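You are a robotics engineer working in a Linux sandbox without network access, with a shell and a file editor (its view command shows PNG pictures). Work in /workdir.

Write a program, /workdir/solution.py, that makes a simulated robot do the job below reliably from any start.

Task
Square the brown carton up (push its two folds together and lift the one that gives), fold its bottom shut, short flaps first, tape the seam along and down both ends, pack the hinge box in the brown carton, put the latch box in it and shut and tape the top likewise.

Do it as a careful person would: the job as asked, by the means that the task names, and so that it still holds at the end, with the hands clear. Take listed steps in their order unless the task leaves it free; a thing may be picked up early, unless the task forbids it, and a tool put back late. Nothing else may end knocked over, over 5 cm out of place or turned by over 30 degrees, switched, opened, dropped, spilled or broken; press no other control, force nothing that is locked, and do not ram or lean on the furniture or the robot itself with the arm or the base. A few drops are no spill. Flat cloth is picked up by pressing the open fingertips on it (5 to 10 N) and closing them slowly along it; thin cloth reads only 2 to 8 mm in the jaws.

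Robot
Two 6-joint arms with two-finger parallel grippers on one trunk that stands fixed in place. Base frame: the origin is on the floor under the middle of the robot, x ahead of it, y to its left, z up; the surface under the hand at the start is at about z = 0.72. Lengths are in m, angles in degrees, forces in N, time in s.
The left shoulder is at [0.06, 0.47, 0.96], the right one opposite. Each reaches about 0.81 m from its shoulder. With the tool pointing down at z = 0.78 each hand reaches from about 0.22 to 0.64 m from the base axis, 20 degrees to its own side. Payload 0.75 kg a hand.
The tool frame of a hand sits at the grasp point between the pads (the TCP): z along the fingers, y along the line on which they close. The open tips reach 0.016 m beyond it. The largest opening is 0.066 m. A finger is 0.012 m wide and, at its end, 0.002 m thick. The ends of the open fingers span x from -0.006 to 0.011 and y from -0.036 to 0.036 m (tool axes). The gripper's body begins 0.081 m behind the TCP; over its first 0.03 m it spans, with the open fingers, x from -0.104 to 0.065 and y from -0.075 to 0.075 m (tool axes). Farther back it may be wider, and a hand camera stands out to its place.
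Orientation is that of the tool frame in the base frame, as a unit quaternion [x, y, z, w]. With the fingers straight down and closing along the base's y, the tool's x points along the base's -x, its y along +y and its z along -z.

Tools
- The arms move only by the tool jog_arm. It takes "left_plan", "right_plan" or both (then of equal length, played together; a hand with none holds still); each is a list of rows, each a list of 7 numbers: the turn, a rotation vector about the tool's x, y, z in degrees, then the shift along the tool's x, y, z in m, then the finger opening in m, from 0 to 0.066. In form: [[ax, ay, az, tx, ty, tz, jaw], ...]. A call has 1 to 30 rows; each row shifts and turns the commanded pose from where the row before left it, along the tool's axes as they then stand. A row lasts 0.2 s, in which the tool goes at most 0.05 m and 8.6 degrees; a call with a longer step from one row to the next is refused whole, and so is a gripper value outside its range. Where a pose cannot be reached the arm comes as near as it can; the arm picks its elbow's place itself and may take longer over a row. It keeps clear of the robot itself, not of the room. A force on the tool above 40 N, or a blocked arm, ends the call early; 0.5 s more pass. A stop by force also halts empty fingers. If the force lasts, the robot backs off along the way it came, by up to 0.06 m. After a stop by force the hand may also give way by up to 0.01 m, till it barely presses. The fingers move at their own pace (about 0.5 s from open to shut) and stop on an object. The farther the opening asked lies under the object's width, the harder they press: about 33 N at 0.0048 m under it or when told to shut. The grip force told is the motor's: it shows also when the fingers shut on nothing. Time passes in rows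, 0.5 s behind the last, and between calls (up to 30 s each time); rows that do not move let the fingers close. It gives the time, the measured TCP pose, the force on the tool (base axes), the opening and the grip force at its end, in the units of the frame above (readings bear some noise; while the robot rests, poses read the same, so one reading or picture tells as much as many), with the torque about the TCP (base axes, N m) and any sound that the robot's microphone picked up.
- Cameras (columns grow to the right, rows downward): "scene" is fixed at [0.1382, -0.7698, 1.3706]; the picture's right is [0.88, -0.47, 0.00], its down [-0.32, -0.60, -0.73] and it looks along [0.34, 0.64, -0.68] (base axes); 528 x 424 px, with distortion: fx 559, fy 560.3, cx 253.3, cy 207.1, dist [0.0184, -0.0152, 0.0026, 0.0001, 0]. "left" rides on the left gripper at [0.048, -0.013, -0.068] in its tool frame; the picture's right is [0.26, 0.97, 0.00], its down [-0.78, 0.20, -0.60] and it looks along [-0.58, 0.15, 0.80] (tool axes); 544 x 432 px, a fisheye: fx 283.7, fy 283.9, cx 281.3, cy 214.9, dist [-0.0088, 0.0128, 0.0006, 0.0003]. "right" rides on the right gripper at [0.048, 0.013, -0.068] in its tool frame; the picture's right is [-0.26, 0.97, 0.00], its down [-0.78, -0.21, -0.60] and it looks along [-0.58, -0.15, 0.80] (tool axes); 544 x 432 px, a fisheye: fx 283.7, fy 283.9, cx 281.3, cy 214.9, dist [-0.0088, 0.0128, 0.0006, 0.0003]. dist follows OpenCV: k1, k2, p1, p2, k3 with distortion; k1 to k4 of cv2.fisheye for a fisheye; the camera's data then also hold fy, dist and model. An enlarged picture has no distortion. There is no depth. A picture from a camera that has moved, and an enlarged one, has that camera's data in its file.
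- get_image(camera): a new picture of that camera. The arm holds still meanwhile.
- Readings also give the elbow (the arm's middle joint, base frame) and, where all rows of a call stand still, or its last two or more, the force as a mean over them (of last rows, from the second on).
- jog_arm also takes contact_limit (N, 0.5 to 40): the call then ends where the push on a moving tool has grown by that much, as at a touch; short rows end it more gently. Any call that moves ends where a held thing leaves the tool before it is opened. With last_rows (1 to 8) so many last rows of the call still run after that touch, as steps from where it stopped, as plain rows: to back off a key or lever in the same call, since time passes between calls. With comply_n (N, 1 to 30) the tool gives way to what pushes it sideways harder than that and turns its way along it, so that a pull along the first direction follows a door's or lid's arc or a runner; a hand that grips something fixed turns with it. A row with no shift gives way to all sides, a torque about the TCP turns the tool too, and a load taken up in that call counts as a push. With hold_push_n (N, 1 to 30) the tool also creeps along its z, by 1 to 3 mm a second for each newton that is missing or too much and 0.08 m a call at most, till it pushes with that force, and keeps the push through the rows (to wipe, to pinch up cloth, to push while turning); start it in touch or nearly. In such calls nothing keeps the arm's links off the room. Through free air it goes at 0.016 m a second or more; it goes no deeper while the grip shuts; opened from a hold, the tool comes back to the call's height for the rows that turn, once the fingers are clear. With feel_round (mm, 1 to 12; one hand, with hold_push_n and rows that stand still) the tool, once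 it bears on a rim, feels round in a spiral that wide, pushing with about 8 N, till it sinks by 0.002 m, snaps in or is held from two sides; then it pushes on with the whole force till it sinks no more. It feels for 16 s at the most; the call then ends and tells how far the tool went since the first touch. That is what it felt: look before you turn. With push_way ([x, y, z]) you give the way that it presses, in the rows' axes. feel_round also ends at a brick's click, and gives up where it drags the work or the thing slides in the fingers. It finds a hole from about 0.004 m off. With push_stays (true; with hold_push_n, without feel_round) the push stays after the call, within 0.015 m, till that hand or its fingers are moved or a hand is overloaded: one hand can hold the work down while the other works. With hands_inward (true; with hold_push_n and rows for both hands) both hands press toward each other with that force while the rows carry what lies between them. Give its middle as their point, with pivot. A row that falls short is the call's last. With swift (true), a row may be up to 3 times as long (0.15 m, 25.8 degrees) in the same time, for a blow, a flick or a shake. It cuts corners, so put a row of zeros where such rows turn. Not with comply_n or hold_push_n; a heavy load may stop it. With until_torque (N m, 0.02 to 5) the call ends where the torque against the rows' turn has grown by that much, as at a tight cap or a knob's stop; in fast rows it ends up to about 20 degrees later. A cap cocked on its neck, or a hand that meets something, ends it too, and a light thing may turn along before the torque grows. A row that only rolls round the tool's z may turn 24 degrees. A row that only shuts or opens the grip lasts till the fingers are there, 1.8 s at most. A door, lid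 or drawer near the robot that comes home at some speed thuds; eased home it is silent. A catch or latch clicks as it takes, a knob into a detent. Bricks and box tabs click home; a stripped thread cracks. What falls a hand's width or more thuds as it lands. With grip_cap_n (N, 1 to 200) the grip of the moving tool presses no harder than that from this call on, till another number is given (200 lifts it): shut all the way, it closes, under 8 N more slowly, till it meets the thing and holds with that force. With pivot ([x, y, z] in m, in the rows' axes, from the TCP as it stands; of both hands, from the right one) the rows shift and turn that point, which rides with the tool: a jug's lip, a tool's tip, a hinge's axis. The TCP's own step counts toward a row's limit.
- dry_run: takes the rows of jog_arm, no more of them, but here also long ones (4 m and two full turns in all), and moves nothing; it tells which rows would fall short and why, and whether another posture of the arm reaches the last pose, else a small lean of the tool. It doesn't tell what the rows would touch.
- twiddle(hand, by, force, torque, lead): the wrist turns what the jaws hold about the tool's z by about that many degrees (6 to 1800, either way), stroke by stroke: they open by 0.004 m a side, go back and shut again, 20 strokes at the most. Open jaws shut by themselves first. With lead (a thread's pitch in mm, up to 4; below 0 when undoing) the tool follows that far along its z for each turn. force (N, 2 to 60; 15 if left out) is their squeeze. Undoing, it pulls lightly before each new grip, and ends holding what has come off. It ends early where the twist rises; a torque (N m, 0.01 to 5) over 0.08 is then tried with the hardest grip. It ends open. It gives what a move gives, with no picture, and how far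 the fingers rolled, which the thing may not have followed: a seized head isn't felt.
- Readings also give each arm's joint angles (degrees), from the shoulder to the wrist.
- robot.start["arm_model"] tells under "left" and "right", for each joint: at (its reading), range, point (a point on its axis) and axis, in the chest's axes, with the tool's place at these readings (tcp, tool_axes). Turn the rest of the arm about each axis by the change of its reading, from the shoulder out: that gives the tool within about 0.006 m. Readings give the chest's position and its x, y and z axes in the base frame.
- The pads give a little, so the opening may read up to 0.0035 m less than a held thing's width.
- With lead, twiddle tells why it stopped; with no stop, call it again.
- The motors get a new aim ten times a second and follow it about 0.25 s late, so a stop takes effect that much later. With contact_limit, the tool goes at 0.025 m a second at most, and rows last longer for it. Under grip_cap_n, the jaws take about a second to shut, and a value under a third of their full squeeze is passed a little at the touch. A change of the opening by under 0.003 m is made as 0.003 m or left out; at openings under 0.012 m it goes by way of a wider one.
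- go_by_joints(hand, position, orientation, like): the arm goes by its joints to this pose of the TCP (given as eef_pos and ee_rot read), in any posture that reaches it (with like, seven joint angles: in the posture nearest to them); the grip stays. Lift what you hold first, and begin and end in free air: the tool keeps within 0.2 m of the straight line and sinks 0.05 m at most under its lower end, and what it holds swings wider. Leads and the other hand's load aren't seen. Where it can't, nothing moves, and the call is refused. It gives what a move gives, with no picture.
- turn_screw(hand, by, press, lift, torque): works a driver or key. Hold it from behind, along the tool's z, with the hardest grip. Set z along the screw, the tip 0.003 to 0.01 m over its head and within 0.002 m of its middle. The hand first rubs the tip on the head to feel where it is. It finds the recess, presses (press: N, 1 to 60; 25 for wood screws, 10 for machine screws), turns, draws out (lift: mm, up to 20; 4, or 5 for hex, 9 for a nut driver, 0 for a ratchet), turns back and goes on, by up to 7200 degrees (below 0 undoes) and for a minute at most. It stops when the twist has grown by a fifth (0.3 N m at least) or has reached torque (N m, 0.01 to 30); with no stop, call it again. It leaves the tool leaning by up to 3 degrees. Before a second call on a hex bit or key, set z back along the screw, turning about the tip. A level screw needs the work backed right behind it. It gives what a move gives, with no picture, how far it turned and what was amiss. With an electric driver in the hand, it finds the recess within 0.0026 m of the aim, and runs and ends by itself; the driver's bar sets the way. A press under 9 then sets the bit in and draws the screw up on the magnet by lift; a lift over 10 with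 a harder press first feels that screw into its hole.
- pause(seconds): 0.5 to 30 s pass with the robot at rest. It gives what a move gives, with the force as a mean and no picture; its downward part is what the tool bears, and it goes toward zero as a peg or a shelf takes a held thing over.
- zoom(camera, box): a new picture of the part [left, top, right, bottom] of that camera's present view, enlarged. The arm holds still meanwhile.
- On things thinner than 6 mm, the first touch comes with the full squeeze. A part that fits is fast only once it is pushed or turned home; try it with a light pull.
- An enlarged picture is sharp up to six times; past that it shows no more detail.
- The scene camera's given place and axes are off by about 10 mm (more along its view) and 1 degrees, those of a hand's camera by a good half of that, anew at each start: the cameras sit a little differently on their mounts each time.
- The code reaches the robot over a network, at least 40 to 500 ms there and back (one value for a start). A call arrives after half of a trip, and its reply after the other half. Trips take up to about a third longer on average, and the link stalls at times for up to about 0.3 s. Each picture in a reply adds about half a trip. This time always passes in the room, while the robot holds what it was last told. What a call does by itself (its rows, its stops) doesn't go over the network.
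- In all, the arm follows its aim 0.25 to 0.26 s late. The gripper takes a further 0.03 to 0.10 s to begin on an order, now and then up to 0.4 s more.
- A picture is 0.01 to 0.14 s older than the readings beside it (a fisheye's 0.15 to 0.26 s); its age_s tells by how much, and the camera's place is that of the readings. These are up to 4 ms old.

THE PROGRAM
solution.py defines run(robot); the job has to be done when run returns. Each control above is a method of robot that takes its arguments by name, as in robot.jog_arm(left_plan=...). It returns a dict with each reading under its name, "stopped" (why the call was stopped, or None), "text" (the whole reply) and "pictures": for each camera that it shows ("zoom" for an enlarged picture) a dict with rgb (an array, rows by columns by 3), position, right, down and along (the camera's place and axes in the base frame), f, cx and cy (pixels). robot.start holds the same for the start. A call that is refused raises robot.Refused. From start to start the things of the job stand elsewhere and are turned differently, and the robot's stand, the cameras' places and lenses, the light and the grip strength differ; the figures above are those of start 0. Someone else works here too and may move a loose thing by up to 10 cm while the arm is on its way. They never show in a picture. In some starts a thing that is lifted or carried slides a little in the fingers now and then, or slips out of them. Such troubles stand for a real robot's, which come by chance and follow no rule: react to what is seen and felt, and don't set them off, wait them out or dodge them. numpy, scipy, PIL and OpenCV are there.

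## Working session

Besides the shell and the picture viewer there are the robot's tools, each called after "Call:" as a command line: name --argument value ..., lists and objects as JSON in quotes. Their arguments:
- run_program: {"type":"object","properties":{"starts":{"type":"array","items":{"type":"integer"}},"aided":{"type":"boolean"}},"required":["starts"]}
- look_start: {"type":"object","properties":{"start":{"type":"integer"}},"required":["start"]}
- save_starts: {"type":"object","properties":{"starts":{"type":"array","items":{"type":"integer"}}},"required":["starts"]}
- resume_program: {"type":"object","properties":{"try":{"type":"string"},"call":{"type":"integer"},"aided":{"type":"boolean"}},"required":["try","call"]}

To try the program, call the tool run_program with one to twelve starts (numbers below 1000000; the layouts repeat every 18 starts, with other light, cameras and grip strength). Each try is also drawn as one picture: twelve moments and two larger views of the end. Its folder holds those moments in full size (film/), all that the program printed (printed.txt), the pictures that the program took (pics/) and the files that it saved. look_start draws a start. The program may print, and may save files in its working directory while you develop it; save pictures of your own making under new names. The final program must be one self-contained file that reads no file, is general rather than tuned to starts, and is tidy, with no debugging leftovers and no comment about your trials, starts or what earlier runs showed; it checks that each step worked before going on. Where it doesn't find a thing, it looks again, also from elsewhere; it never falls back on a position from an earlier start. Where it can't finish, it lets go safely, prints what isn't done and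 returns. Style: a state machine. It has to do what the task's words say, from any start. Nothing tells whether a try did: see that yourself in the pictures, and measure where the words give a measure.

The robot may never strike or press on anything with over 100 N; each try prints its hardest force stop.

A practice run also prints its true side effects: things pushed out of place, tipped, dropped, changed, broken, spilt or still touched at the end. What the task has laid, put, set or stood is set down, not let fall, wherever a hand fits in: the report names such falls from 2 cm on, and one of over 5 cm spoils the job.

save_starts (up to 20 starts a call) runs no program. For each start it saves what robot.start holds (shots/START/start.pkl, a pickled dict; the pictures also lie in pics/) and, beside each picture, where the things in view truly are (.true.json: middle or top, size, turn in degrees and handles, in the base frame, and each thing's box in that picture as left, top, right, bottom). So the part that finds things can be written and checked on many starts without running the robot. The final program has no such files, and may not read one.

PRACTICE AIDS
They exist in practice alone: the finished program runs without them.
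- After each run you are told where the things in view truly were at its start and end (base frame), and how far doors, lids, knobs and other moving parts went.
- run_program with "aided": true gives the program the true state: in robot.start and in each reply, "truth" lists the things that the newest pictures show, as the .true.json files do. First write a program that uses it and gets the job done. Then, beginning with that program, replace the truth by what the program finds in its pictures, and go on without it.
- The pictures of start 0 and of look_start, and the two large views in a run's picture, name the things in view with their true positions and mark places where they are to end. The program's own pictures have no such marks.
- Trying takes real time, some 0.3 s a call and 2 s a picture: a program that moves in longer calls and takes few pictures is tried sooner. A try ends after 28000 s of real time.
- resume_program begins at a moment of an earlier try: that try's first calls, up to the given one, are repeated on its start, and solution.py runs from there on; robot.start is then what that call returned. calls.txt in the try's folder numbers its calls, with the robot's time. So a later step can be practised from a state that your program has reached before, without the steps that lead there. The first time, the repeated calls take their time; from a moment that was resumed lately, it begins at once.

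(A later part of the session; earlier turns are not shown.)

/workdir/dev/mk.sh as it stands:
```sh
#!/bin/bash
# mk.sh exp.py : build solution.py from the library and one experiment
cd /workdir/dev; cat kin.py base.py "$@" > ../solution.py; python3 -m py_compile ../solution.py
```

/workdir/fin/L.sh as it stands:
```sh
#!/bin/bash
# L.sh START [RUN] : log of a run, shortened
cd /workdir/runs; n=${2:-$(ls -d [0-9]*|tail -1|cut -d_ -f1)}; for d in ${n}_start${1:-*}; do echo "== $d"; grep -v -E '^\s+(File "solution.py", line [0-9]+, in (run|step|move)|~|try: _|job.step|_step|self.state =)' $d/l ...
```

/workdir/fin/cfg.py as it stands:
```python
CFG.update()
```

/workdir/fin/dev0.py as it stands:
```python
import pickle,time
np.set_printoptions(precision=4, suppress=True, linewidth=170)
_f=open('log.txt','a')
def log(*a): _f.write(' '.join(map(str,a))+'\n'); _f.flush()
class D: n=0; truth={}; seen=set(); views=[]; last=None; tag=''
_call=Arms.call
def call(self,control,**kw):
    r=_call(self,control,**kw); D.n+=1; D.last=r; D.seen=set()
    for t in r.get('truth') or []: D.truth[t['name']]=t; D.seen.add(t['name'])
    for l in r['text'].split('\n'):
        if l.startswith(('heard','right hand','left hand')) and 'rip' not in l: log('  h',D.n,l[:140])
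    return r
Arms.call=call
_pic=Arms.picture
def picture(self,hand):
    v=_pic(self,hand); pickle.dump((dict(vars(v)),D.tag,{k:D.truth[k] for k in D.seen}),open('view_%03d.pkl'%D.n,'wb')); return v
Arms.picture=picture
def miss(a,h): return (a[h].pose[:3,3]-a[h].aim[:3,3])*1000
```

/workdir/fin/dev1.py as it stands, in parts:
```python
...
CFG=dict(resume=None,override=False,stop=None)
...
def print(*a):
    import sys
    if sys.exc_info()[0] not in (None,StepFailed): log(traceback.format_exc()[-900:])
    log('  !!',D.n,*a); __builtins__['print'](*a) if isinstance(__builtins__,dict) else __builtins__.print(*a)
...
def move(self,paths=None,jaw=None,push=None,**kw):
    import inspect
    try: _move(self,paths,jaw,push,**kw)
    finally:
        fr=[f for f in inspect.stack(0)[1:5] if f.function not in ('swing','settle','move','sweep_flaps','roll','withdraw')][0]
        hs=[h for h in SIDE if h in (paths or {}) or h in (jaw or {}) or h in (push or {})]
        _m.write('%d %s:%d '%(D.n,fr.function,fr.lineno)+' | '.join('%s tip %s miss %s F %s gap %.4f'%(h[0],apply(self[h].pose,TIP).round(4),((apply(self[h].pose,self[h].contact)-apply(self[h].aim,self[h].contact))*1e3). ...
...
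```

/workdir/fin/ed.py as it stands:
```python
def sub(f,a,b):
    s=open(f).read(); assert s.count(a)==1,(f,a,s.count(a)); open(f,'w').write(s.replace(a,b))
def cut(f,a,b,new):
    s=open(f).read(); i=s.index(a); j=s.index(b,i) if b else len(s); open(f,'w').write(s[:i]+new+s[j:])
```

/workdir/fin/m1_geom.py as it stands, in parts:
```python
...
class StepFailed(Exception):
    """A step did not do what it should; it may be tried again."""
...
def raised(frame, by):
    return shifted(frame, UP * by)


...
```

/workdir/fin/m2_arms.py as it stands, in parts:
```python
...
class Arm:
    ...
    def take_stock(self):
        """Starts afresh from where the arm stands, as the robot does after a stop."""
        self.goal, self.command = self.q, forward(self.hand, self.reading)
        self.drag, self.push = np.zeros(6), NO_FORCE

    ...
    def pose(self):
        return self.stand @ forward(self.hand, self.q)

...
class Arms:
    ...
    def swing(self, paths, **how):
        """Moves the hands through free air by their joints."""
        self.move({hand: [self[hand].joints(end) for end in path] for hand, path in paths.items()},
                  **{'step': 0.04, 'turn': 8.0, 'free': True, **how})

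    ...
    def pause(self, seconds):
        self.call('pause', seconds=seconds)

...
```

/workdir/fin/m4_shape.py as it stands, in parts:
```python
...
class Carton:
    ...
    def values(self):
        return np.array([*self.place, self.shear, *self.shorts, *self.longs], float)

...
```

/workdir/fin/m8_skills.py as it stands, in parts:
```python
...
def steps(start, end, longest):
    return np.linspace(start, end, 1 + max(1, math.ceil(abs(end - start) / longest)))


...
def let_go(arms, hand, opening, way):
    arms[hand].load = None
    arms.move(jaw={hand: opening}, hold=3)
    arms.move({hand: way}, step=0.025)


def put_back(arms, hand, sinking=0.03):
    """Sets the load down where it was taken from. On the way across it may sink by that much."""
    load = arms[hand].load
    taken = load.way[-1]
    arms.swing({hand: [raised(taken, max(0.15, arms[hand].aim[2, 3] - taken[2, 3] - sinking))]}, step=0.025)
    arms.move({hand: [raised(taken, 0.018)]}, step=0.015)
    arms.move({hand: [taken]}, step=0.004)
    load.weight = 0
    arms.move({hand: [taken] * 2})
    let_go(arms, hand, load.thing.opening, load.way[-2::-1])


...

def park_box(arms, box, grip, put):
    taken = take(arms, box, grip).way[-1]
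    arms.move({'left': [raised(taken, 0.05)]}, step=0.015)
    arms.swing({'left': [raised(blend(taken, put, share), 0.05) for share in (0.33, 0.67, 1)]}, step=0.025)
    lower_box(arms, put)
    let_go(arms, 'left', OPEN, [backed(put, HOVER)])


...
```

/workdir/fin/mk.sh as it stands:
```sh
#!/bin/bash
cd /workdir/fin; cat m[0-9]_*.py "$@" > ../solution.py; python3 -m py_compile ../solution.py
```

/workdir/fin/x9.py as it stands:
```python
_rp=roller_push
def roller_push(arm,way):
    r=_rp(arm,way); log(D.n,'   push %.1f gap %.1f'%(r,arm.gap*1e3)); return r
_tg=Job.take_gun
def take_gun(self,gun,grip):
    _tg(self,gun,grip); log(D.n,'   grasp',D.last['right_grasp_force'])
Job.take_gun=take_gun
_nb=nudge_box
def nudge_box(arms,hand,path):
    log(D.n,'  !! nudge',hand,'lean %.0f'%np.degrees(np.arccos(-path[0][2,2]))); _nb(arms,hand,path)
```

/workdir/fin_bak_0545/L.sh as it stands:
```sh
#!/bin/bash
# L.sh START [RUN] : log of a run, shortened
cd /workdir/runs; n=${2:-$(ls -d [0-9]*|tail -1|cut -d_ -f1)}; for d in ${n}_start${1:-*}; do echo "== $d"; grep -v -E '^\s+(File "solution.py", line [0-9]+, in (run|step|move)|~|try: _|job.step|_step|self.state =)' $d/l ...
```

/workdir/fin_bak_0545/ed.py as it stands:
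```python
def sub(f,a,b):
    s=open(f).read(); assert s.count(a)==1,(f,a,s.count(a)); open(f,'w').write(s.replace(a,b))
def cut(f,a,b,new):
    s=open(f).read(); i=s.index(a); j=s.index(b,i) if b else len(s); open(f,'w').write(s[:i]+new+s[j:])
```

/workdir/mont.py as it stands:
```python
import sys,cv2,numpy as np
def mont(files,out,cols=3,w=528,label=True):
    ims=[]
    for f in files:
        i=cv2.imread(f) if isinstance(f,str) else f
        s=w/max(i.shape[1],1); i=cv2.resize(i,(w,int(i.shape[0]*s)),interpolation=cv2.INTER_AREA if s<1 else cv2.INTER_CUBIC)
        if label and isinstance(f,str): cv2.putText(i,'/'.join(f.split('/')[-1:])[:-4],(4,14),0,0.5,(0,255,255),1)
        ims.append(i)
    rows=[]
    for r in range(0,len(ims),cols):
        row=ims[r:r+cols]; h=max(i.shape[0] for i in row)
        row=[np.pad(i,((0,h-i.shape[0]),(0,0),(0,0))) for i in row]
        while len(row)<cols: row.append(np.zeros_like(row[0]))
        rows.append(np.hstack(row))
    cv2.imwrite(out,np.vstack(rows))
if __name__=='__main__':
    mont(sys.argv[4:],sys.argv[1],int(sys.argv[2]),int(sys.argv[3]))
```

Call:
resume_program --try "091_start102" --call 438 --aided true

```text
start 102: the program ran to its end; ended at 894 s after 3 calls; force stops 1, the hardest at 40 N; side effects: pk gun is still touched; picture: runs/093_start102/film.png
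truly, at the start (base frame, m): brown carton middle [0.458, -0.233, 0.722], turned -72.0 degrees; hinge box middle [0.377, 0.107, 0.734], turned -113.0 degrees; brown carton inside top [0.42, -0.245, 0.798], turned -72.0 degrees; latch box middle [0.337, -0.033, 0.737], turned -12.0 degrees; brown carton back bottom flap middle [0.424, -0.401, 0.731], turned to 0.0 degrees (shut 90.0, open 0.0); brown carton right bottom flap middle [0.438, -0.434, 0.724], turned to -0.0 degrees (shut 90.0, open 0.0); brown carton back wall middle [0.504, -0.376, 0.731], turned to 178.0 degrees (shut 90.0, open 0.0); red tape gun middle [0.453, -0.624, 0.749], turned 22.0 degrees; brown carton back top flap middle [0.584, -0.35, 0.731], turned to 0.0 degrees (shut 90.0, open 0.0); brown carton front bottom flap middle [0.378, -0.259, 0.722], turned to 0.0 degrees (shut 90.0, open 0.0); brown carton left bottom flap middle [0.371, -0.224, 0.728], turned to 0.0 degrees (shut 90.0, open 0.0); brown carton left wall middle [0.447, -0.2, 0.728], turned to 2.0 degrees (shut 90.0, open 0.0); brown carton front top flap middle [0.538, -0.207, 0.722], turned to 0.0 degrees (shut 90.0, open 0.0); brown carton left top flap middle [0.523, -0.175, 0.728], turned to 0.0 degrees (shut 90.0, open 0.0); leaflet middle [0.759, -0.228, 0.853], turned -81.0 degrees
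truly, at the end (base frame, m): brown carton middle [0.416, -0.08, 0.767], turned -47.0 degrees; red tape gun middle [0.455, -0.558, 0.749], turned 8.0 degrees; brown carton front top flap middle [0.388, -0.106, 0.813], turned to 90.3 degrees (shut 90.0, open 0.0); brown carton left top flap middle [0.31, -0.078, 0.809], turned to 90.0 degrees (shut 90.0, open 0.0); brown carton left wall middle [0.283, -0.05, 0.767], turned to 89.9 degrees (shut 90.0, open 0.0); brown carton back top flap middle [0.331, -0.158, 0.813], turned to 90.1 degrees (shut 90.0, open 0.0); brown carton right top flap middle [0.41, -0.186, 0.809], turned to 90.0 degrees (shut 90.0, open 0.0); brown carton front bottom flap middle [0.388, -0.106, 0.722], turned to 90.0 degrees (shut 90.0, open 0.0); brown carton back wall middle [0.303, -0.184, 0.767], turned to 90.1 degrees (shut 90.0, open 0.0); brown carton back bottom flap middle [0.331, -0.158, 0.722], turned to 90.0 degrees (shut 90.0, open 0.0); brown carton right wall middle [0.436, -0.214, 0.767], turned to 89.9 degrees (shut 90.0, open 0.0); brown carton right bottom flap middle [0.41, -0.186, 0.725], turned to 89.7 degrees (shut 90.0, open 0.0); leaflet middle [0.759, -0.228, 0.853], turned -81.0 degrees; masking tape middle [0.83, -0.73, 0.732], turned -74.0 degrees
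truly, parts that move: brown carton back bottom flap turns from 90 (shut) to 0 (open) degrees: 0 at the start, -50.8 to 90.8 on the way, 90 at the end; brown carton right bottom flap turns from 90 (shut) to 0 (open) degrees: -0 at the start, -0 to 144.1 on the way, 89.7 at the end; brown carton back wall turns from 90 (shut) to 0 (open) degrees: 178 at the start, 45 to 178 on the way, 90.1 at the end; brown carton back top flap turns from 90 (shut) to 0 (open) degrees: 0 at the start, -73.4 to 90.9 on the way, 90.1 at the end; brown carton front bottom flap turns from 90 (shut) to 0 (open) degrees: 0 at the start, -38.5 to 90.8 on the way, 90 at the end; brown carton left bottom flap turns from 90 (shut) to 0 (open) degrees: 0 at the start, 0 to 144.3 on the way, 89.7 at the end; brown carton left wall turns from 90 (shut) to 0 (open) degrees: 2 at the start, 2 to 135 on the way, 89.9 at the end; brown carton front top flap turns from 90 (shut) to 0 (open) degrees: 0 at the start, -77.5 to 90.9 on the way, 90.3 at the end
stopped in row 2 (right hand): the force on the tool passed its limit at 40 N (the readings are from after the stop); the commanded pose is now the measured one
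left_eef_pos [0.4011, -0.001, 0.9193]
left_ee_rot [-0.377, 0.84, -0.277, -0.277]
left_wrist_force [2.1, -1.5, 0.0]
left_ft_torque [0.07, -0.03, -0.03]
left_finger_gap 0.0
left_grasp_force 18.8
left_joint angles [40.6, 38.6, 0.0, 70.8, 49.8, 62.6, 68.0]
left_elbow [0.2371, 0.3179, 1.157]
right_eef_pos [0.4123, -0.5841, 0.7649]
right_ee_rot [0.911, 0.057, 0.408, -0.011]
right_wrist_force [-0.1, 0.0, 3.2]
right_ft_torque [0.04, 0.19, 0.03]
right_finger_gap 0.0218
right_grasp_force 26.4
right_joint angles [-32.0, 28.7, 0.0, 142.9, 137.5, 41.7, 5.7]
right_elbow [0.226, -0.5739, 1.1949]
brown carton [0.416, -0.08, 0.767] -47.0 90
red tape gun [0.455, -0.558, 0.749] 8.0 0
```

Call:
resume_program --try "091_start104" --call 392 --aided true

```text
start 104: the program ran to its end; ended at 942 s after 3 calls; force stops 1, the hardest at 40 N; side effects: pk carton back top is still touched; pk carton front top is still touched; pk gun is still touched; picture: runs/094_start104/film.png
truly, at the start (base frame, m): brown carton middle [0.387, -0.128, 0.722], turned -86.0 degrees; hinge box middle [0.328, 0.206, 0.734], turned 45.0 degrees; brown carton inside top [0.348, -0.131, 0.798], turned -86.0 degrees; latch box middle [0.457, 0.115, 0.737], turned 118.0 degrees; brown carton back wall middle [0.397, -0.278, 0.731], turned to 178.0 degrees (shut 90.0, open 0.0); brown carton back bottom flap middle [0.313, -0.283, 0.731], turned to 0.0 degrees (shut 90.0, open 0.0); brown carton back top flap middle [0.481, -0.272, 0.731], turned to 0.0 degrees (shut 90.0, open 0.0); brown carton right wall middle [0.399, -0.313, 0.724], turned to 2.0 degrees (shut 90.0, open 0.0); brown carton right bottom flap middle [0.32, -0.318, 0.724], turned to -0.0 degrees (shut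 90.0, open 0.0); brown carton right top flap middle [0.479, -0.308, 0.724], turned to -0.0 degrees (shut 90.0, open 0.0); brown carton left wall middle [0.385, -0.093, 0.728], turned to 2.0 degrees (shut 90.0, open 0.0); brown carton front bottom flap middle [0.304, -0.134, 0.722], turned to 0.0 degrees (shut 90.0, open 0.0); brown carton left bottom flap middle [0.305, -0.098, 0.728], turned to 0.0 degrees (shut 90.0, open 0.0); brown carton front top flap middle [0.471, -0.123, 0.722], turned to 0.0 degrees (shut 90.0, open 0.0); brown carton left top flap middle [0.465, -0.088, 0.728], turned to 0.0 degrees (shut 90.0, open 0.0); red tape gun middle [0.502, -0.526, 0.749], turned 20.0 degrees
truly, at the end (base frame, m): brown carton middle [0.416, -0.082, 0.767], turned -47.0 degrees; hinge box middle [0.364, -0.128, 0.737], turned -137.0 degrees; latch box middle [0.365, -0.133, 0.768], turned -137.0 degrees; brown carton left top flap middle [0.31, -0.08, 0.809], turned to 89.6 degrees (shut 90.0, open 0.0); brown carton front top flap middle [0.388, -0.108, 0.814], turned to 88.5 degrees (shut 90.0, open 0.0); brown carton back top flap middle [0.331, -0.16, 0.814], turned to 88.7 degrees (shut 90.0, open 0.0); brown carton left wall middle [0.284, -0.052, 0.767], turned to 89.7 degrees (shut 90.0, open 0.0); brown carton back wall middle [0.303, -0.186, 0.767], turned to 90.3 degrees (shut 90.0, open 0.0); brown carton right top flap middle [0.409, -0.188, 0.809], turned to 89.6 degrees (shut 90.0, open 0.0); red tape gun middle [0.53, -0.315, 0.82], turned 142.0 degrees; brown carton right bottom flap middle [0.409, -0.188, 0.725], turned to 89.7 degrees (shut 90.0, open 0.0); brown carton right wall middle [0.435, -0.217, 0.767], turned to 89.7 degrees (shut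 90.0, open 0.0); leaflet middle [0.786, -0.133, 0.853], turned -93.0 degrees
truly, parts that move: brown carton back wall turns from 90 (shut) to 0 (open) degrees: 178 at the start, 45 to 178 on the way, 90.3 at the end; brown carton back bottom flap turns from 90 (shut) to 0 (open) degrees: 0 at the start, -50.6 to 90.7 on the way, 90 at the end; brown carton back top flap turns from 90 (shut) to 0 (open) degrees: 0 at the start, -76.6 to 90.9 on the way, 88.7 at the end; brown carton right wall turns from 90 (shut) to 0 (open) degrees: 2 at the start, 2 to 135 on the way, 89.7 at the end; brown carton right bottom flap turns from 90 (shut) to 0 (open) degrees: -0 at the start, -0 to 144.3 on the way, 89.7 at the end; brown carton right top flap turns from 90 (shut) to 0 (open) degrees: -0 at the start, -0 to 144.2 on the way, 89.6 at the end; brown carton left wall turns from 90 (shut) to 0 (open) degrees: 2 at the start, 2 to 135 on the way, 89.7 at the end; brown carton front bottom flap turns from 90 (shut) to 0 (open) degrees: 0 at the start, -45 to 90.7 on the way, 90 at the end
stopped in row 15 (left hand): the force on the tool passed its limit at 40 N (the readings are from after the stop); the commanded pose is now the measured one
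left_eef_pos [0.3337, -0.11, 0.8292]
left_ee_rot [0.857, -0.366, 0.326, 0.156]
left_wrist_force [-3.7, 9.3, 3.5]
left_ft_torque [-0.23, -0.07, -0.17]
left_finger_gap 0.0656
left_grasp_force 0.0
left_joint angles [68.9, 45.2, 0.0, 75.3, -36.4, 23.0, -128.3]
left_elbow [0.1519, 0.2321, 1.1289]
right_eef_pos [0.5486, -0.3383, 0.9001]
right_ee_rot [-0.244, 0.867, 0.374, 0.221]
right_wrist_force [0.7, -0.7, -3.0]
right_ft_torque [0.15, 0.06, 0.1]
right_finger_gap 0.0339
right_grasp_force 1.5
right_joint angles [-2.4, 29.6, 0.0, 94.2, 60.8, 60.9, -68.1]
right_elbow [0.2598, -0.478, 1.192]
brown carton [0.416, -0.082, 0.767] -47.0 90
red tape gun [0.53, -0.315, 0.82] 142.0 87
```

```bash
cd /workdir/runs; ls 093_start102/pics/*.png 094_start104/pics/*.png | tr '\n' ' '; python3 ../mont.py /tmp/a.png 3 530 $(ls 093_start102/pics/*.png | tail -3) $(ls 094_start104/pics/*.png | tail -3) 091_start104/pics/437_right.png 091_start104/pics/441_right.png 091_start104/pics/458_left.png
```

```text
093_start102/pics/491_right.png 093_start102/pics/492_left.png 093_start102/pics/493_scene.png 094_start104/pics/446_right.png 094_start104/pics/447_left.png 094_start104/pics/448_scene.png 
```

View /tmp/a.png

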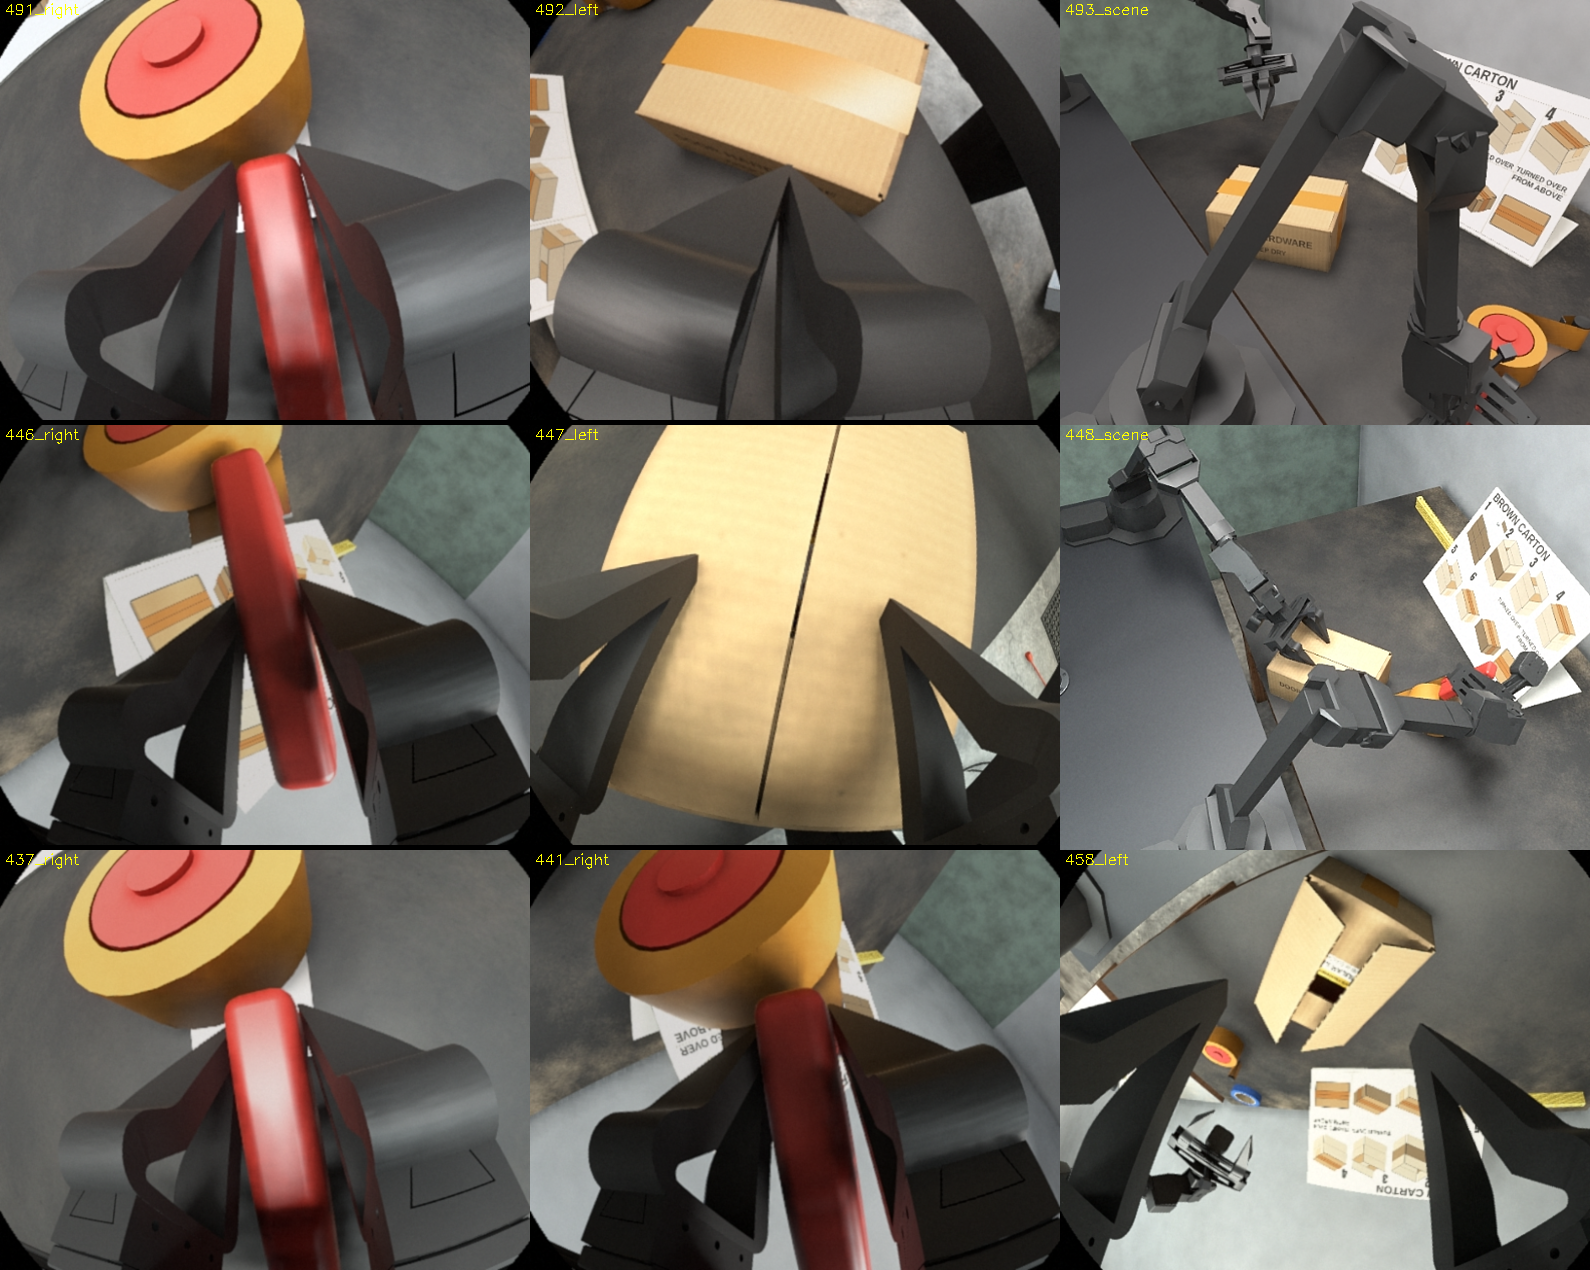

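```bash
cd /workdir; cat > solution.py <<'E'
import numpy as np
from scipy.spatial.transform import Rotation as R
def run(robot):
    r=robot.start
    def show(t): print(t,r.get('stopped') and 'STOP',r['right_eef_pos'],r['right_wrist_force'],r['right_ft_torque'],r['right_finger_gap'],r['right_grasp_force'],r['right_joint angles'])
    show('start')
    for i in range(9):
        d=R.from_quat(r['right_ee_rot']).as_matrix().T@[0,0,-0.002 if i else 0]
        r=robot.jog_arm(right_plan=[[0,0,0,*map(float,d),0.0],[0]*7]); show(i)
        if r['stopped']: break
E
```

```text
(no output)
```

Call:
resume_program --try "091_start102" --call 437

```text
start 102: the program ran to its end; ended at 895 s after 2 calls; force stops 1, the hardest at 40 N; side effects: pk gun is still touched; picture: runs/095_start102/film.png
truly, at the start (base frame, m): brown carton middle [0.458, -0.233, 0.722], turned -72.0 degrees; hinge box middle [0.377, 0.107, 0.734], turned -113.0 degrees; brown carton inside top [0.42, -0.245, 0.798], turned -72.0 degrees; latch box middle [0.337, -0.033, 0.737], turned -12.0 degrees; brown carton back bottom flap middle [0.424, -0.401, 0.731], turned to 0.0 degrees (shut 90.0, open 0.0); brown carton right bottom flap middle [0.438, -0.434, 0.724], turned to -0.0 degrees (shut 90.0, open 0.0); brown carton back wall middle [0.504, -0.376, 0.731], turned to 178.0 degrees (shut 90.0, open 0.0); red tape gun middle [0.453, -0.624, 0.749], turned 22.0 degrees; brown carton back top flap middle [0.584, -0.35, 0.731], turned to 0.0 degrees (shut 90.0, open 0.0); brown carton front bottom flap middle [0.378, -0.259, 0.722], turned to 0.0 degrees (shut 90.0, open 0.0); brown carton left bottom flap middle [0.371, -0.224, 0.728], turned to 0.0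 degrees (shut 90.0, open 0.0); brown carton left wall middle [0.447, -0.2, 0.728], turned to 2.0 degrees (shut 90.0, open 0.0); brown carton front top flap middle [0.538, -0.207, 0.722], turned to 0.0 degrees (shut 90.0, open 0.0); brown carton left top flap middle [0.523, -0.175, 0.728], turned to 0.0 degrees (shut 90.0, open 0.0); leaflet middle [0.759, -0.228, 0.853], turned -81.0 degrees
truly, at the end (base frame, m): brown carton middle [0.416, -0.08, 0.767], turned -47.0 degrees; hinge box middle [0.365, -0.126, 0.737], turned -137.0 degrees; brown carton inside top [0.36, -0.132, 0.728], turned -47.0 degrees; latch box middle [0.366, -0.127, 0.768], turned -137.0 degrees; red tape gun middle [0.456, -0.559, 0.749], turned 8.0 degrees; brown carton front top flap middle [0.388, -0.106, 0.813], turned to 90.3 degrees (shut 90.0, open 0.0); brown carton left top flap middle [0.31, -0.078, 0.809], turned to 90.0 degrees (shut 90.0, open 0.0); brown carton left wall middle [0.283, -0.05, 0.767], turned to 89.9 degrees (shut 90.0, open 0.0); brown carton back top flap middle [0.331, -0.158, 0.813], turned to 90.1 degrees (shut 90.0, open 0.0); brown carton right top flap middle [0.41, -0.186, 0.809], turned to 90.0 degrees (shut 90.0, open 0.0); brown carton front bottom flap middle [0.388, -0.106, 0.722], turned to 90.0 degrees (shut 90.0, open 0.0); brown carton left bottom flap middle [0.31, -0.078, 0.725], turned to 89.7 degrees (shut 90.0, open 0.0); brown carton back wall middle [0.303, -0.184, 0.767], turned to 90.1 degrees (shut 90.0, open 0.0); brown carton back bottom flap middle [0.331, -0.158, 0.722], turned to 90.0 degrees (shut 90.0, open 0.0); brown carton right wall middle [0.436, -0.214, 0.767], turned to 89.9 degrees (shut 90.0, open 0.0); brown carton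 right bottom flap middle [0.41, -0.186, 0.725], turned to 89.7 degrees (shut 90.0, open 0.0)
truly, parts that move: brown carton back bottom flap turns from 90 (shut) to 0 (open) degrees: 0 at the start, -50.8 to 90.8 on the way, 90 at the end; brown carton right bottom flap turns from 90 (shut) to 0 (open) degrees: -0 at the start, -0 to 144.1 on the way, 89.7 at the end; brown carton back wall turns from 90 (shut) to 0 (open) degrees: 178 at the start, 45 to 178 on the way, 90.1 at the end; brown carton back top flap turns from 90 (shut) to 0 (open) degrees: 0 at the start, -73.4 to 90.9 on the way, 90.1 at the end; brown carton front bottom flap turns from 90 (shut) to 0 (open) degrees: 0 at the start, -38.5 to 90.8 on the way, 90 at the end; brown carton left bottom flap turns from 90 (shut) to 0 (open) degrees: 0 at the start, 0 to 144.3 on the way, 89.7 at the end; brown carton left wall turns from 90 (shut) to 0 (open) degrees: 2 at the start, 2 to 135 on the way, 89.9 at the end; brown carton front top flap turns from 90 (shut) to 0 (open) degrees: 0 at the start, -77.5 to 90.9 on the way, 90.3 at the end
start None [0.4117, -0.5844, 0.7653] [-12.6, 6.4, 35.6] [0.17, 0.19, 0.11] 0.0218 26.4 [-32.0, 28.3, 0.0, 142.9, 137.3, 41.1, 5.9]
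0 None [0.4121, -0.5845, 0.7652] [-11.3, 5.3, 33.5] [0.21, 0.11, 0.1] 0.0218 25.8 [-32.0, 28.4, 0.0, 142.8, 137.3, 41.3, 5.8]
1 STOP [0.413, -0.5844, 0.7655] [-0.9, -1.1, 2.5] [0.08, 0.23, 0.14] 0.0218 25.9 [-32.0, 28.6, 0.0, 142.8, 137.6, 41.8, 5.4]
```

```bash
cd /workdir/runs; grep -E "put_back|take:|carry_gun" 092_start102/moves.txt | grep " r tip" | tail -32 | head -26 | tr -s ' ' | cut -c1-130; grep -h "in hand" 092_start102/log.txt | tr -s ' '; echo; grep -h -A3 "put_back" 09[02]_*/moves.txt 08[89]_*/moves.txt | grep put_back | awk 'NR%4==0' | tr -d '[]' | awk '{print $7,$11,$15}' | sort -k3 -n | tail -8 | tr '\n' ';'
```

```text
109 take:1441 r tip [ 0.3919 -0.6656 0.8014] miss [ 0.7 0.8 -0.6] F [-1. 0. 4.] gap 0.0600
111 take:1444 r tip [ 0.4106 -0.6587 0.7354] miss [ 1.1 -0.2 -1.6] F [-9. 4. 4.] gap 0.0600
112 take:1445 r tip [ 0.4123 -0.6592 0.7348] miss [ 2.8 -0.7 -2.2] F [-7. 2. 5.] gap 0.0218
227 take:1438 r tip [ 0.3866 -0.5739 0.8952] miss [0.9 1.1 0.2] F [ 9. -6. -3.] gap 0.0598
229 take:1440 r tip [ 0.3863 -0.5753 0.8024] miss [ 1.2 -0.2 2.4] F [ 2. -1. 5.] gap 0.0598
230 take:1441 r tip [ 0.3828 -0.573 0.7978] miss [-2.3 2.1 -2.2] F [-4. 3. 6.] gap 0.0598
232 take:1444 r tip [ 0.4058 -0.5715 0.7342] miss [ 1.5 1.5 -0.8] F [-4. 1. 8.] gap 0.0598
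233 take:1445 r tip [ 0.4068 -0.5717 0.7335] miss [ 2.5 1.3 -1.5] F [-5. 1. 6.] gap 0.0219
235 carry_gun:1524 r tip [ 0.4063 -0.5714 0.7538] miss [ 2. 1.6 -1.2] F [ 5. -2. -17.] gap 0.0218
236 carry_gun:1525 r tip [ 0.4049 -0.571 0.8829] miss [ 0.6 2. -2.1] F [ 3. -1. -9.] gap 0.0218
237 carry_gun:1526 r tip [ 0.5669 -0.3413 1.0411] miss [ 0.5 0.1 -1.5] F [-15. 1. -8.] gap 0.0218
266 put_back:1463 r tip [ 0.4063 -0.5732 0.9742] miss [ 1.9 -0.3 -0.1] F [10. -8. -3.] gap 0.0219
267 put_back:1464 r tip [ 0.4064 -0.5739 0.7575] miss [ 2.1 -1. 4.5] F [-5. 4. 5.] gap 0.0219
268 put_back:1465 r tip [ 0.4087 -0.5755 0.7408] miss [ 4.3 -2.6 5.8] F [-4. 2. 6.] gap 0.0219
269 put_back:1467 r tip [ 0.4071 -0.5753 0.7366] miss [ 2.8 -2.3 1.6] F [-1. -1. 5.] gap 0.0219
394 take:1438 r tip [ 0.3907 -0.5794 0.8976] miss [ 1.6 -1. 2.6] F [ 8. -5. -2.] gap 0.0598
396 take:1440 r tip [ 0.3882 -0.581 0.8019] miss [-0.3 -1.8 1.9] F [2. 1. 5.] gap 0.0598
397 take:1441 r tip [ 0.3882 -0.5774 0.7992] miss [-0.3 1.7 -0.8] F [-1. 0. 4.] gap 0.0598
399 take:1444 r tip [ 0.408 -0.574 0.7343] miss [ 0.1 2.7 -0.7] F [-4. 2. 8.] gap 0.0598
400 take:1445 r tip [ 0.4096 -0.574 0.7343] miss [ 1.7 2.7 -0.7] F [-6. 2. 6.] gap 0.0219
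402 carry_gun:1524 r tip [ 0.4105 -0.5738 0.754 ] miss [ 2.6 3. -1. ] F [ 6. -4. -17.] gap 0.0219
403 carry_gun:1525 r tip [ 0.4091 -0.5733 0.8839] miss [ 1.2 3.4 -1.1] F [ 0. -1. -12.] gap 0.0218
404 carry_gun:1526 r tip [ 0.5663 -0.346 0.9664] miss [ 0.9 -0.1 -2. ] F [-14. 1. -4.] gap 0.0218
434 put_back:1463 r tip [ 0.411 -0.5744 0.8956] miss [ 3.1 2.3 -4.1] F [11. -7. -8.] gap 0.0219
435 put_back:1464 r tip [ 0.4072 -0.577 0.7568] miss [-0.7 -0.3 3.8] F [-5. 3. 3.] gap 0.0219
436 put_back:1465 r tip [ 0.4099 -0.5788 0.7398] miss [ 2. -2.1 4.8] F [-6. 2. 7.] gap 0.0219
234 in hand: centre [ 30.5 -17. 24.5] turn -0.7 true centre [ 31.4 -16.9 23.1]
238 in hand: centre [ 28.2 -17. 25.8] turn -8.4 true centre [ 29.6 -16.6 26.4]
401 in hand: centre [ 31.2 -17. 26.2] turn -0.1 true centre [ 31.8 -17. 24.4]
405 in hand: centre [ 28.5 -17. 27.4] turn -8.6 true centre [ 29.2 -16.4 27.4]

0.7364 1.4 9.;0.7367 1.7 9.;0.7386 3.6 12.;0.7391 4.1 13.;0.7391 4.1 14.;0.7404 5.4 15.;0.7394 4.4 19.;0.744 9. 20.;
```

```bash
cd /workdir/fin; python3 - <<'E'
from ed import *
cut('m8_skills.py',"def put_back(arms, hand, sinking=0.03):","def park_box(",'''def lower(arms, hand, put, heights, lag):
    """Lowers the load through these heights over a pose till the hand lags behind, for the load may have slid.

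    Says whether the way down to the first height was free.
    """
    def behind():
        return arms[hand].pose[2, 3] - arms[hand].aim[2, 3]

    arms.move({hand: [raised(put, heights[0])]}, step=0.012, hold=1)
    in_air = behind()
    if in_air > 0.016:
        return False
    for height in heights[1:]:
        arms.move({hand: [raised(put, height)]}, hold=1)
        if behind() - in_air > lag:
            break
    return True


def put_back(arms, hand, sinking=0.03):
    """Sets the load down where it was taken from. On the way across it may sink by that much."""
    load = arms[hand].load
    taken = load.way[-1]
    arms.swing({hand: [raised(taken, max(0.15, arms[hand].aim[2, 3] - taken[2, 3] - sinking))]}, step=0.025)
    lower(arms, hand, taken, steps(0.035, 0, 0.005), 0.006)
    load.weight = 0
    arms.move({hand: [arms[hand].goal]}, hold=1)
    let_go(arms, hand, load.thing.opening, load.way[-2::-1])


def lower_box(arms, put, beyond=0.0):
    if not lower(arms, 'left', put, steps(0.016, -0.004 - beyond, 0.004), 0.003):
        raise StepFailed('the box has met something on its way down')


''')
E
sed -n 135,152p dev1.py; ls ../runs/092_start100/state_* | xargs -n1 basename | sort -t_ -k2 -n | head -4; sed -n 145,153p ../runs/091_start100/calls.txt
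```

```text
    if not isinstance(o,tuple): return o
    k,n,v=o
    if k=='@': return State[v]
    if k=='#':
        c=globals()[n]; x=c.__new__(c); vars(x).update({a:rich(b) for a,b in v.items()})
        if n=='View': x.layers={}
        return x
    if k=='{': d={rich(a):rich(b) for a,b in v}; return Counter(d) if n=='Counter' else d
    return (tuple if n=='tuple' else list)(rich(a) for a in v)
_init=Job.__init__
def init(self,robot):
    if not CFG['resume']: return _init(self,robot)
    run_,n=CFG['resume']; f=f'/workdir/runs/{run_}/state_{n}.pkl'; S=pickle.load(open(f,'rb')) if os.path.exists(f) else pickle.loads(pickle.load(open(f'/workdir/runs/{run_}/states.pkl','rb'))[n])
    try: _init(self,type('R',(),{'start':pickle.load(open('/workdir/shots/0/start.pkl','rb'))}))
    except Exception: traceback.print_exc()
    p,D.G,D.truth=S; vars(self).update(vars(rich(p))); self.arms.robot=robot; D.n=n
Job.__init__=init
_run=run
state_0.pkl
state_24.pkl
state_40.pkl
state_61.pkl
145 241.2 s jog_arm
146 241.2 s get_image
147 243.6 s pause
148 244.4 s jog_arm
149 245.4 s jog_arm
150 246.1 s jog_arm
151 248.9 s jog_arm
152 249.7 s jog_arm
153 250.4 s jog_arm
```

```bash
cd /workdir/fin; python3 - <<'E'
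from ed import *
sub('dev1.py',"self.arms.robot=robot; D.n=n\n","""self.arms.robot=robot; D.n=n
    if CFG.get('fresh'):
        self.arms.pause(0.5)
        for a in self.arms.arm.values(): a.take_stock()
""")
E
echo "CFG.update(resume=('092_start100',24),fresh=True,stop='SQUARE')" > cfg.py; ./mk.sh dev0.py dev1.py x9.py
```

```text
(no output)
```

Call:
resume_program --try "091_start100" --call 151 --aided true

```text
start 100: the program ran to its end; ended at 422 s after 98 calls; force stops 0; side effects: none; picture: runs/096_start100/film.png
truly, at the start (base frame, m): brown carton middle [0.312, -0.051, 0.722], turned -81.0 degrees; hinge box middle [0.292, 0.144, 0.734], turned 69.0 degrees; brown carton inside top [0.273, -0.058, 0.798], turned -81.0 degrees; latch box middle [0.577, 0.053, 0.737], turned -109.0 degrees; brown carton left top flap middle [0.386, -0.004, 0.728], turned to 0.0 degrees (shut 90.0, open 0.0); brown carton left wall middle [0.307, -0.017, 0.728], turned to 2.0 degrees (shut 90.0, open 0.0); brown carton front top flap middle [0.395, -0.038, 0.722], turned to 0.0 degrees (shut 90.0, open 0.0); brown carton back wall middle [0.335, -0.2, 0.731], turned to 178.0 degrees (shut 90.0, open 0.0); brown carton back top flap middle [0.418, -0.187, 0.731], turned to 0.0 degrees (shut 90.0, open 0.0); brown carton left bottom flap middle [0.228, -0.029, 0.728], turned to 0.0 degrees (shut 90.0, open 0.0); brown carton back bottom flap middle [0.252, -0.212, 0.731], turned to 0.0 degrees (shut 90.0, open 0.0); brown carton front bottom flap middle [0.229, -0.064, 0.722], turned to 0.0 degrees (shut 90.0, open 0.0); leaflet middle [0.716, -0.256, 0.853], turned -89.0 degrees
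truly, at the end (base frame, m): brown carton middle [0.406, 0.042, 0.722], turned -89.0 degrees; hinge box middle [0.298, 0.332, 0.734], turned -179.0 degrees; brown carton inside top [0.367, 0.042, 0.798], turned -89.0 degrees; latch box middle [0.538, 0.296, 0.737], turned -95.0 degrees; red tape gun middle [0.433, -0.55, 0.749], turned 8.0 degrees; brown carton right bottom flap middle [0.33, -0.144, 0.724], turned to -0.0 degrees (shut 90.0, open 0.0); brown carton right wall middle [0.41, -0.143, 0.724], turned to 2.0 degrees (shut 90.0, open 0.0); brown carton back bottom flap middle [0.326, -0.109, 0.731], turned to 0.0 degrees (shut 90.0, open 0.0); brown carton back wall middle [0.41, -0.107, 0.731], turned to 178.0 degrees (shut 90.0, open 0.0); brown carton back top flap middle [0.493, -0.106, 0.731], turned to 0.0 degrees (shut 90.0, open 0.0); leaflet middle [0.716, -0.256, 0.853], turned -89.0 degrees; brown carton left bottom flap middle [0.326, 0.076, 0.728], turned to 0.0 degrees (shut 90.0, open 0.0); brown carton left wall middle [0.406, 0.077, 0.728], turned to 2.0 degrees (shut 90.0, open 0.0); brown carton left top flap middle [0.486, 0.079, 0.728], turned to 0.0 degrees (shut 90.0, open 0.0)
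truly, parts that move: brown carton left top flap turns from 90 (shut) to 0 (open) degrees: 0 at the start, 0 to 0 on the way, 0 at the end; brown carton left wall turns from 90 (shut) to 0 (open) degrees: 2 at the start, 2 to 2 on the way, 2 at the end; brown carton front top flap turns from 90 (shut) to 0 (open) degrees: 0 at the start, 0 to 0.1 on the way, 0.1 at the end; brown carton back wall turns from 90 (shut) to 0 (open) degrees: 178 at the start, 178 to 178 on the way, 178 at the end; brown carton back top flap turns from 90 (shut) to 0 (open) degrees: 0 at the start, 0 to 0 on the way, 0 at the end; brown carton left bottom flap turns from 90 (shut) to 0 (open) degrees: 0 at the start, 0 to 0 on the way, 0 at the end; brown carton back bottom flap turns from 90 (shut) to 0 (open) degrees: 0 at the start, 0 to 0 on the way, 0 at the end; brown carton front bottom flap turns from 90 (shut) to 0 (open) degrees: 0 at the start, 0 to 0 on the way, 0 at the end
```

```bash
cd /workdir/fin; ./L.sh 100 | head -40; grep -E "nudge|drag" ../runs/096_start100/moves.txt | head -7 | tr -s ' ' | cut -c1-120
```

```text
== 096_start100
[25] PARK_BOXES/bottom t=250.0
27 locate hinge box [ 0.299 0.333 -0.165] err -2.1 1.5 -0.8
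29 locate latch box None true [ 0.655 0.072 -105.413] z 0.737 tilt 0
31 locate latch box [ 0.649 0.074 75.841] err -5.5 1.9 1.3 !! true [ 0.655 0.072 -105.413] z 0.737 tilt 0 tipped True
32 !! nudge left lean 38
36 now latch box [0.654 0.075 0.737] -> [0.608 0.105 0.737] yaw -107.0 tilt 0
[39] PARK_BOXES/bottom t=274.8
41 locate hinge box [0.3 0.332 0.396] err -1.7 0.5 -0.2
43 locate latch box [ 0.611 0.103 72.096] err 1.0 1.2 -0.5
45 again 1.00 1.00 err -0.1 2.3 -0.5
48 again 0.89 1.00 err -1.2 2.9 -0.1
51 now latch box [0.609 0.1 0.737] -> [0.604 0.101 0.78 ] yaw -94.0 tilt 0
52 now latch box [0.604 0.101 0.78 ] -> [0.534 0.295 0.785] yaw -96.0 tilt 10
53 now latch box [0.534 0.295 0.785] -> [0.535 0.296 0.751] yaw -96.0 tilt 10
[59] PARK_BOXES/bottom t=302.1
61 locate hinge box [0.3 0.333 0.514] err -1.6 1.4 -0.1
63 locate latch box [ 0.541 0.296 84.548] err -0.7 2.9 -0.0
[64] FETCH_FLAT/bottom t=311.6
66 flat [ 0.323 -0.127 98.556] expected [ 0.324 -0.126 98.587] err -1.0 -0.6 -0.0
68 check flat [86 86]
[74] FETCH_FLAT/bottom t=330.2
76 flat [ 0.407 -0.034 90.92 ] expected [ 0.41 -0.03 90. ] err -0.8 0.1 0.3
[77] READY_GUN/bottom t=335.2
79 locate tape gun [ 0.419 -0.592 0.783] err 1.7 2.4 0.2
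81 again 0.81 1.00 err 2.1 2.4 0.6
84 again 0.74 1.00 err 1.6 1.8 0.2
86 held red tape gun [-45 16 3] tilt 0 gap 0.0217
86 grasp 33.1
[89] READY_GUN/bottom t=352.7
91 locate tape gun [ 0.431 -0.55 7.785] err 1.1 1.5 0.2
[91] RECALIBRATE/bottom t=
122 flat [ 0.4088 -0.0329 90.882 ] [ 1.5 0.1 -0.1]
[122] SQUARE/bottom t=422.4
peak MB 248 cpu 17.161370765
33 nudge_box:1259 l tip [0.6516 0.0719 0.8884] miss [-0.1 -0.1 -1.9] F [-20. 14. -0.] gap 0.0000
34 drag:1245 l tip [0.6498 0.072 0.7791] miss [-1.9 0. -3.1] F [-2. 2. 4.] gap 0.0000
35 drag:1246 l tip [0.6474 0.0733 0.756 ] miss [ -4.2 1.3 -14.2] F [-20. 14. 8.] gap 0.0000
36 drag:1247 l tip [0.5864 0.1148 0.7517] miss [ -3.7 3.5 -15.9] F [ 21. -12. -7.] gap 0.0000
37 drag:1248 l tip [0.5902 0.1122 0.7727] miss [0. 0.9 0. ] F [14. -9. -5.] gap 0.0000
38 drag:1249 l tip [0.5908 0.1121 0.8882] miss [0.7 0.8 0.6] F [ 1. -0. -6.] gap 0.0000
67 drag_flat:1253 l tip [ 0.3078 -0.026 0.848 ] miss [-0.3 1.8 -4.1] F [-6. 12. 1.] gap 0.0660 | r tip [ 0.338 -0.227 0.
```

```bash
cd /workdir/fin; ls; cat mk.sh; cat cfg.py; wc -l m*.py; grep -n "tipped" m*.py
```

```text
H.py
L.sh
S.sh
V.py
Z.py
cfg.py
dev0.py
dev1.py
ed.py
geo.py
layouts.pkl
lib.py
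lint.py
m1_geom.py
m2_arms.py
m3_view.py
m4_shape.py
m5_fit.py
m6_views.py
m7_hands.py
m8_skills.py
m9_job.py
mk.sh
old
reg_again.py
reg_carton.py
reg_loc.py
sim.py
solution_091.txt
t.py
t1.py
t10.py
t11.py
t12.py
t13.py
t14.py
t15.py
t16.py
t17.py
t18.py
t19.py
t2.py
t20.py
t3.py
t4.py
t5.py
t6.py
t7.py
t8.py
t9.py
views.py
x1.py
x10.py
x11.py
x2.py
x3.py
x4.py
x5.py
x6.py
x7.py
x8.py
x9.py
#!/bin/bash
cd /workdir/fin; cat m[0-9]_*.py "$@" > ../solution.py; python3 -m py_compile ../solution.py
CFG.update(resume=('092_start100',24),fresh=True,stop='SQUARE')
  180 m1_geom.py
  183 m2_arms.py
   62 m3_view.py
  173 m4_shape.py
  379 m5_fit.py
   51 m6_views.py
  178 m7_hands.py
  377 m8_skills.py
  337 m9_job.py
 1920 total
m4_shape.py:79:    tipped: bool = field(default=False, compare=False)
m4_shape.py:94:        return self.size[2 if self.tipped else 1]
m4_shape.py:98:        return self.size[1 if self.tipped else 2]
m4_shape.py:111:        if self.tipped:
m5_fit.py:153:    for stance, doubt in ((replace(thing, tipped=False), 0), (replace(thing, tipped=True), 0.1)):
m7_hands.py:6:BUTT_GRIP = pose([-0.125, 0.017, 0.002], DOWN)  # for the gun when it is tipped
m7_hands.py:109:        grip = at([-0.07, 0.017, -0.012] if gun.tipped else [-0.0475, -0.017, -0.012], DOWN @ rz(flip))
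m7_hands.py:116:    """The hand's path that turns a tipped gun over. Lifted by its butt, the gun swings in the jaws and hangs nose down.
m9_job.py:144:        if not gun.tipped and near(gun.place, place, distance, angle):
m9_job.py:146:        if gun.tipped and near(gun.place, RIGHTING_PLACE, 0.03, 8):
m9_job.py:150:            grip, end = sliding(gun, RIGHTING_PLACE if gun.tipped else place)
```

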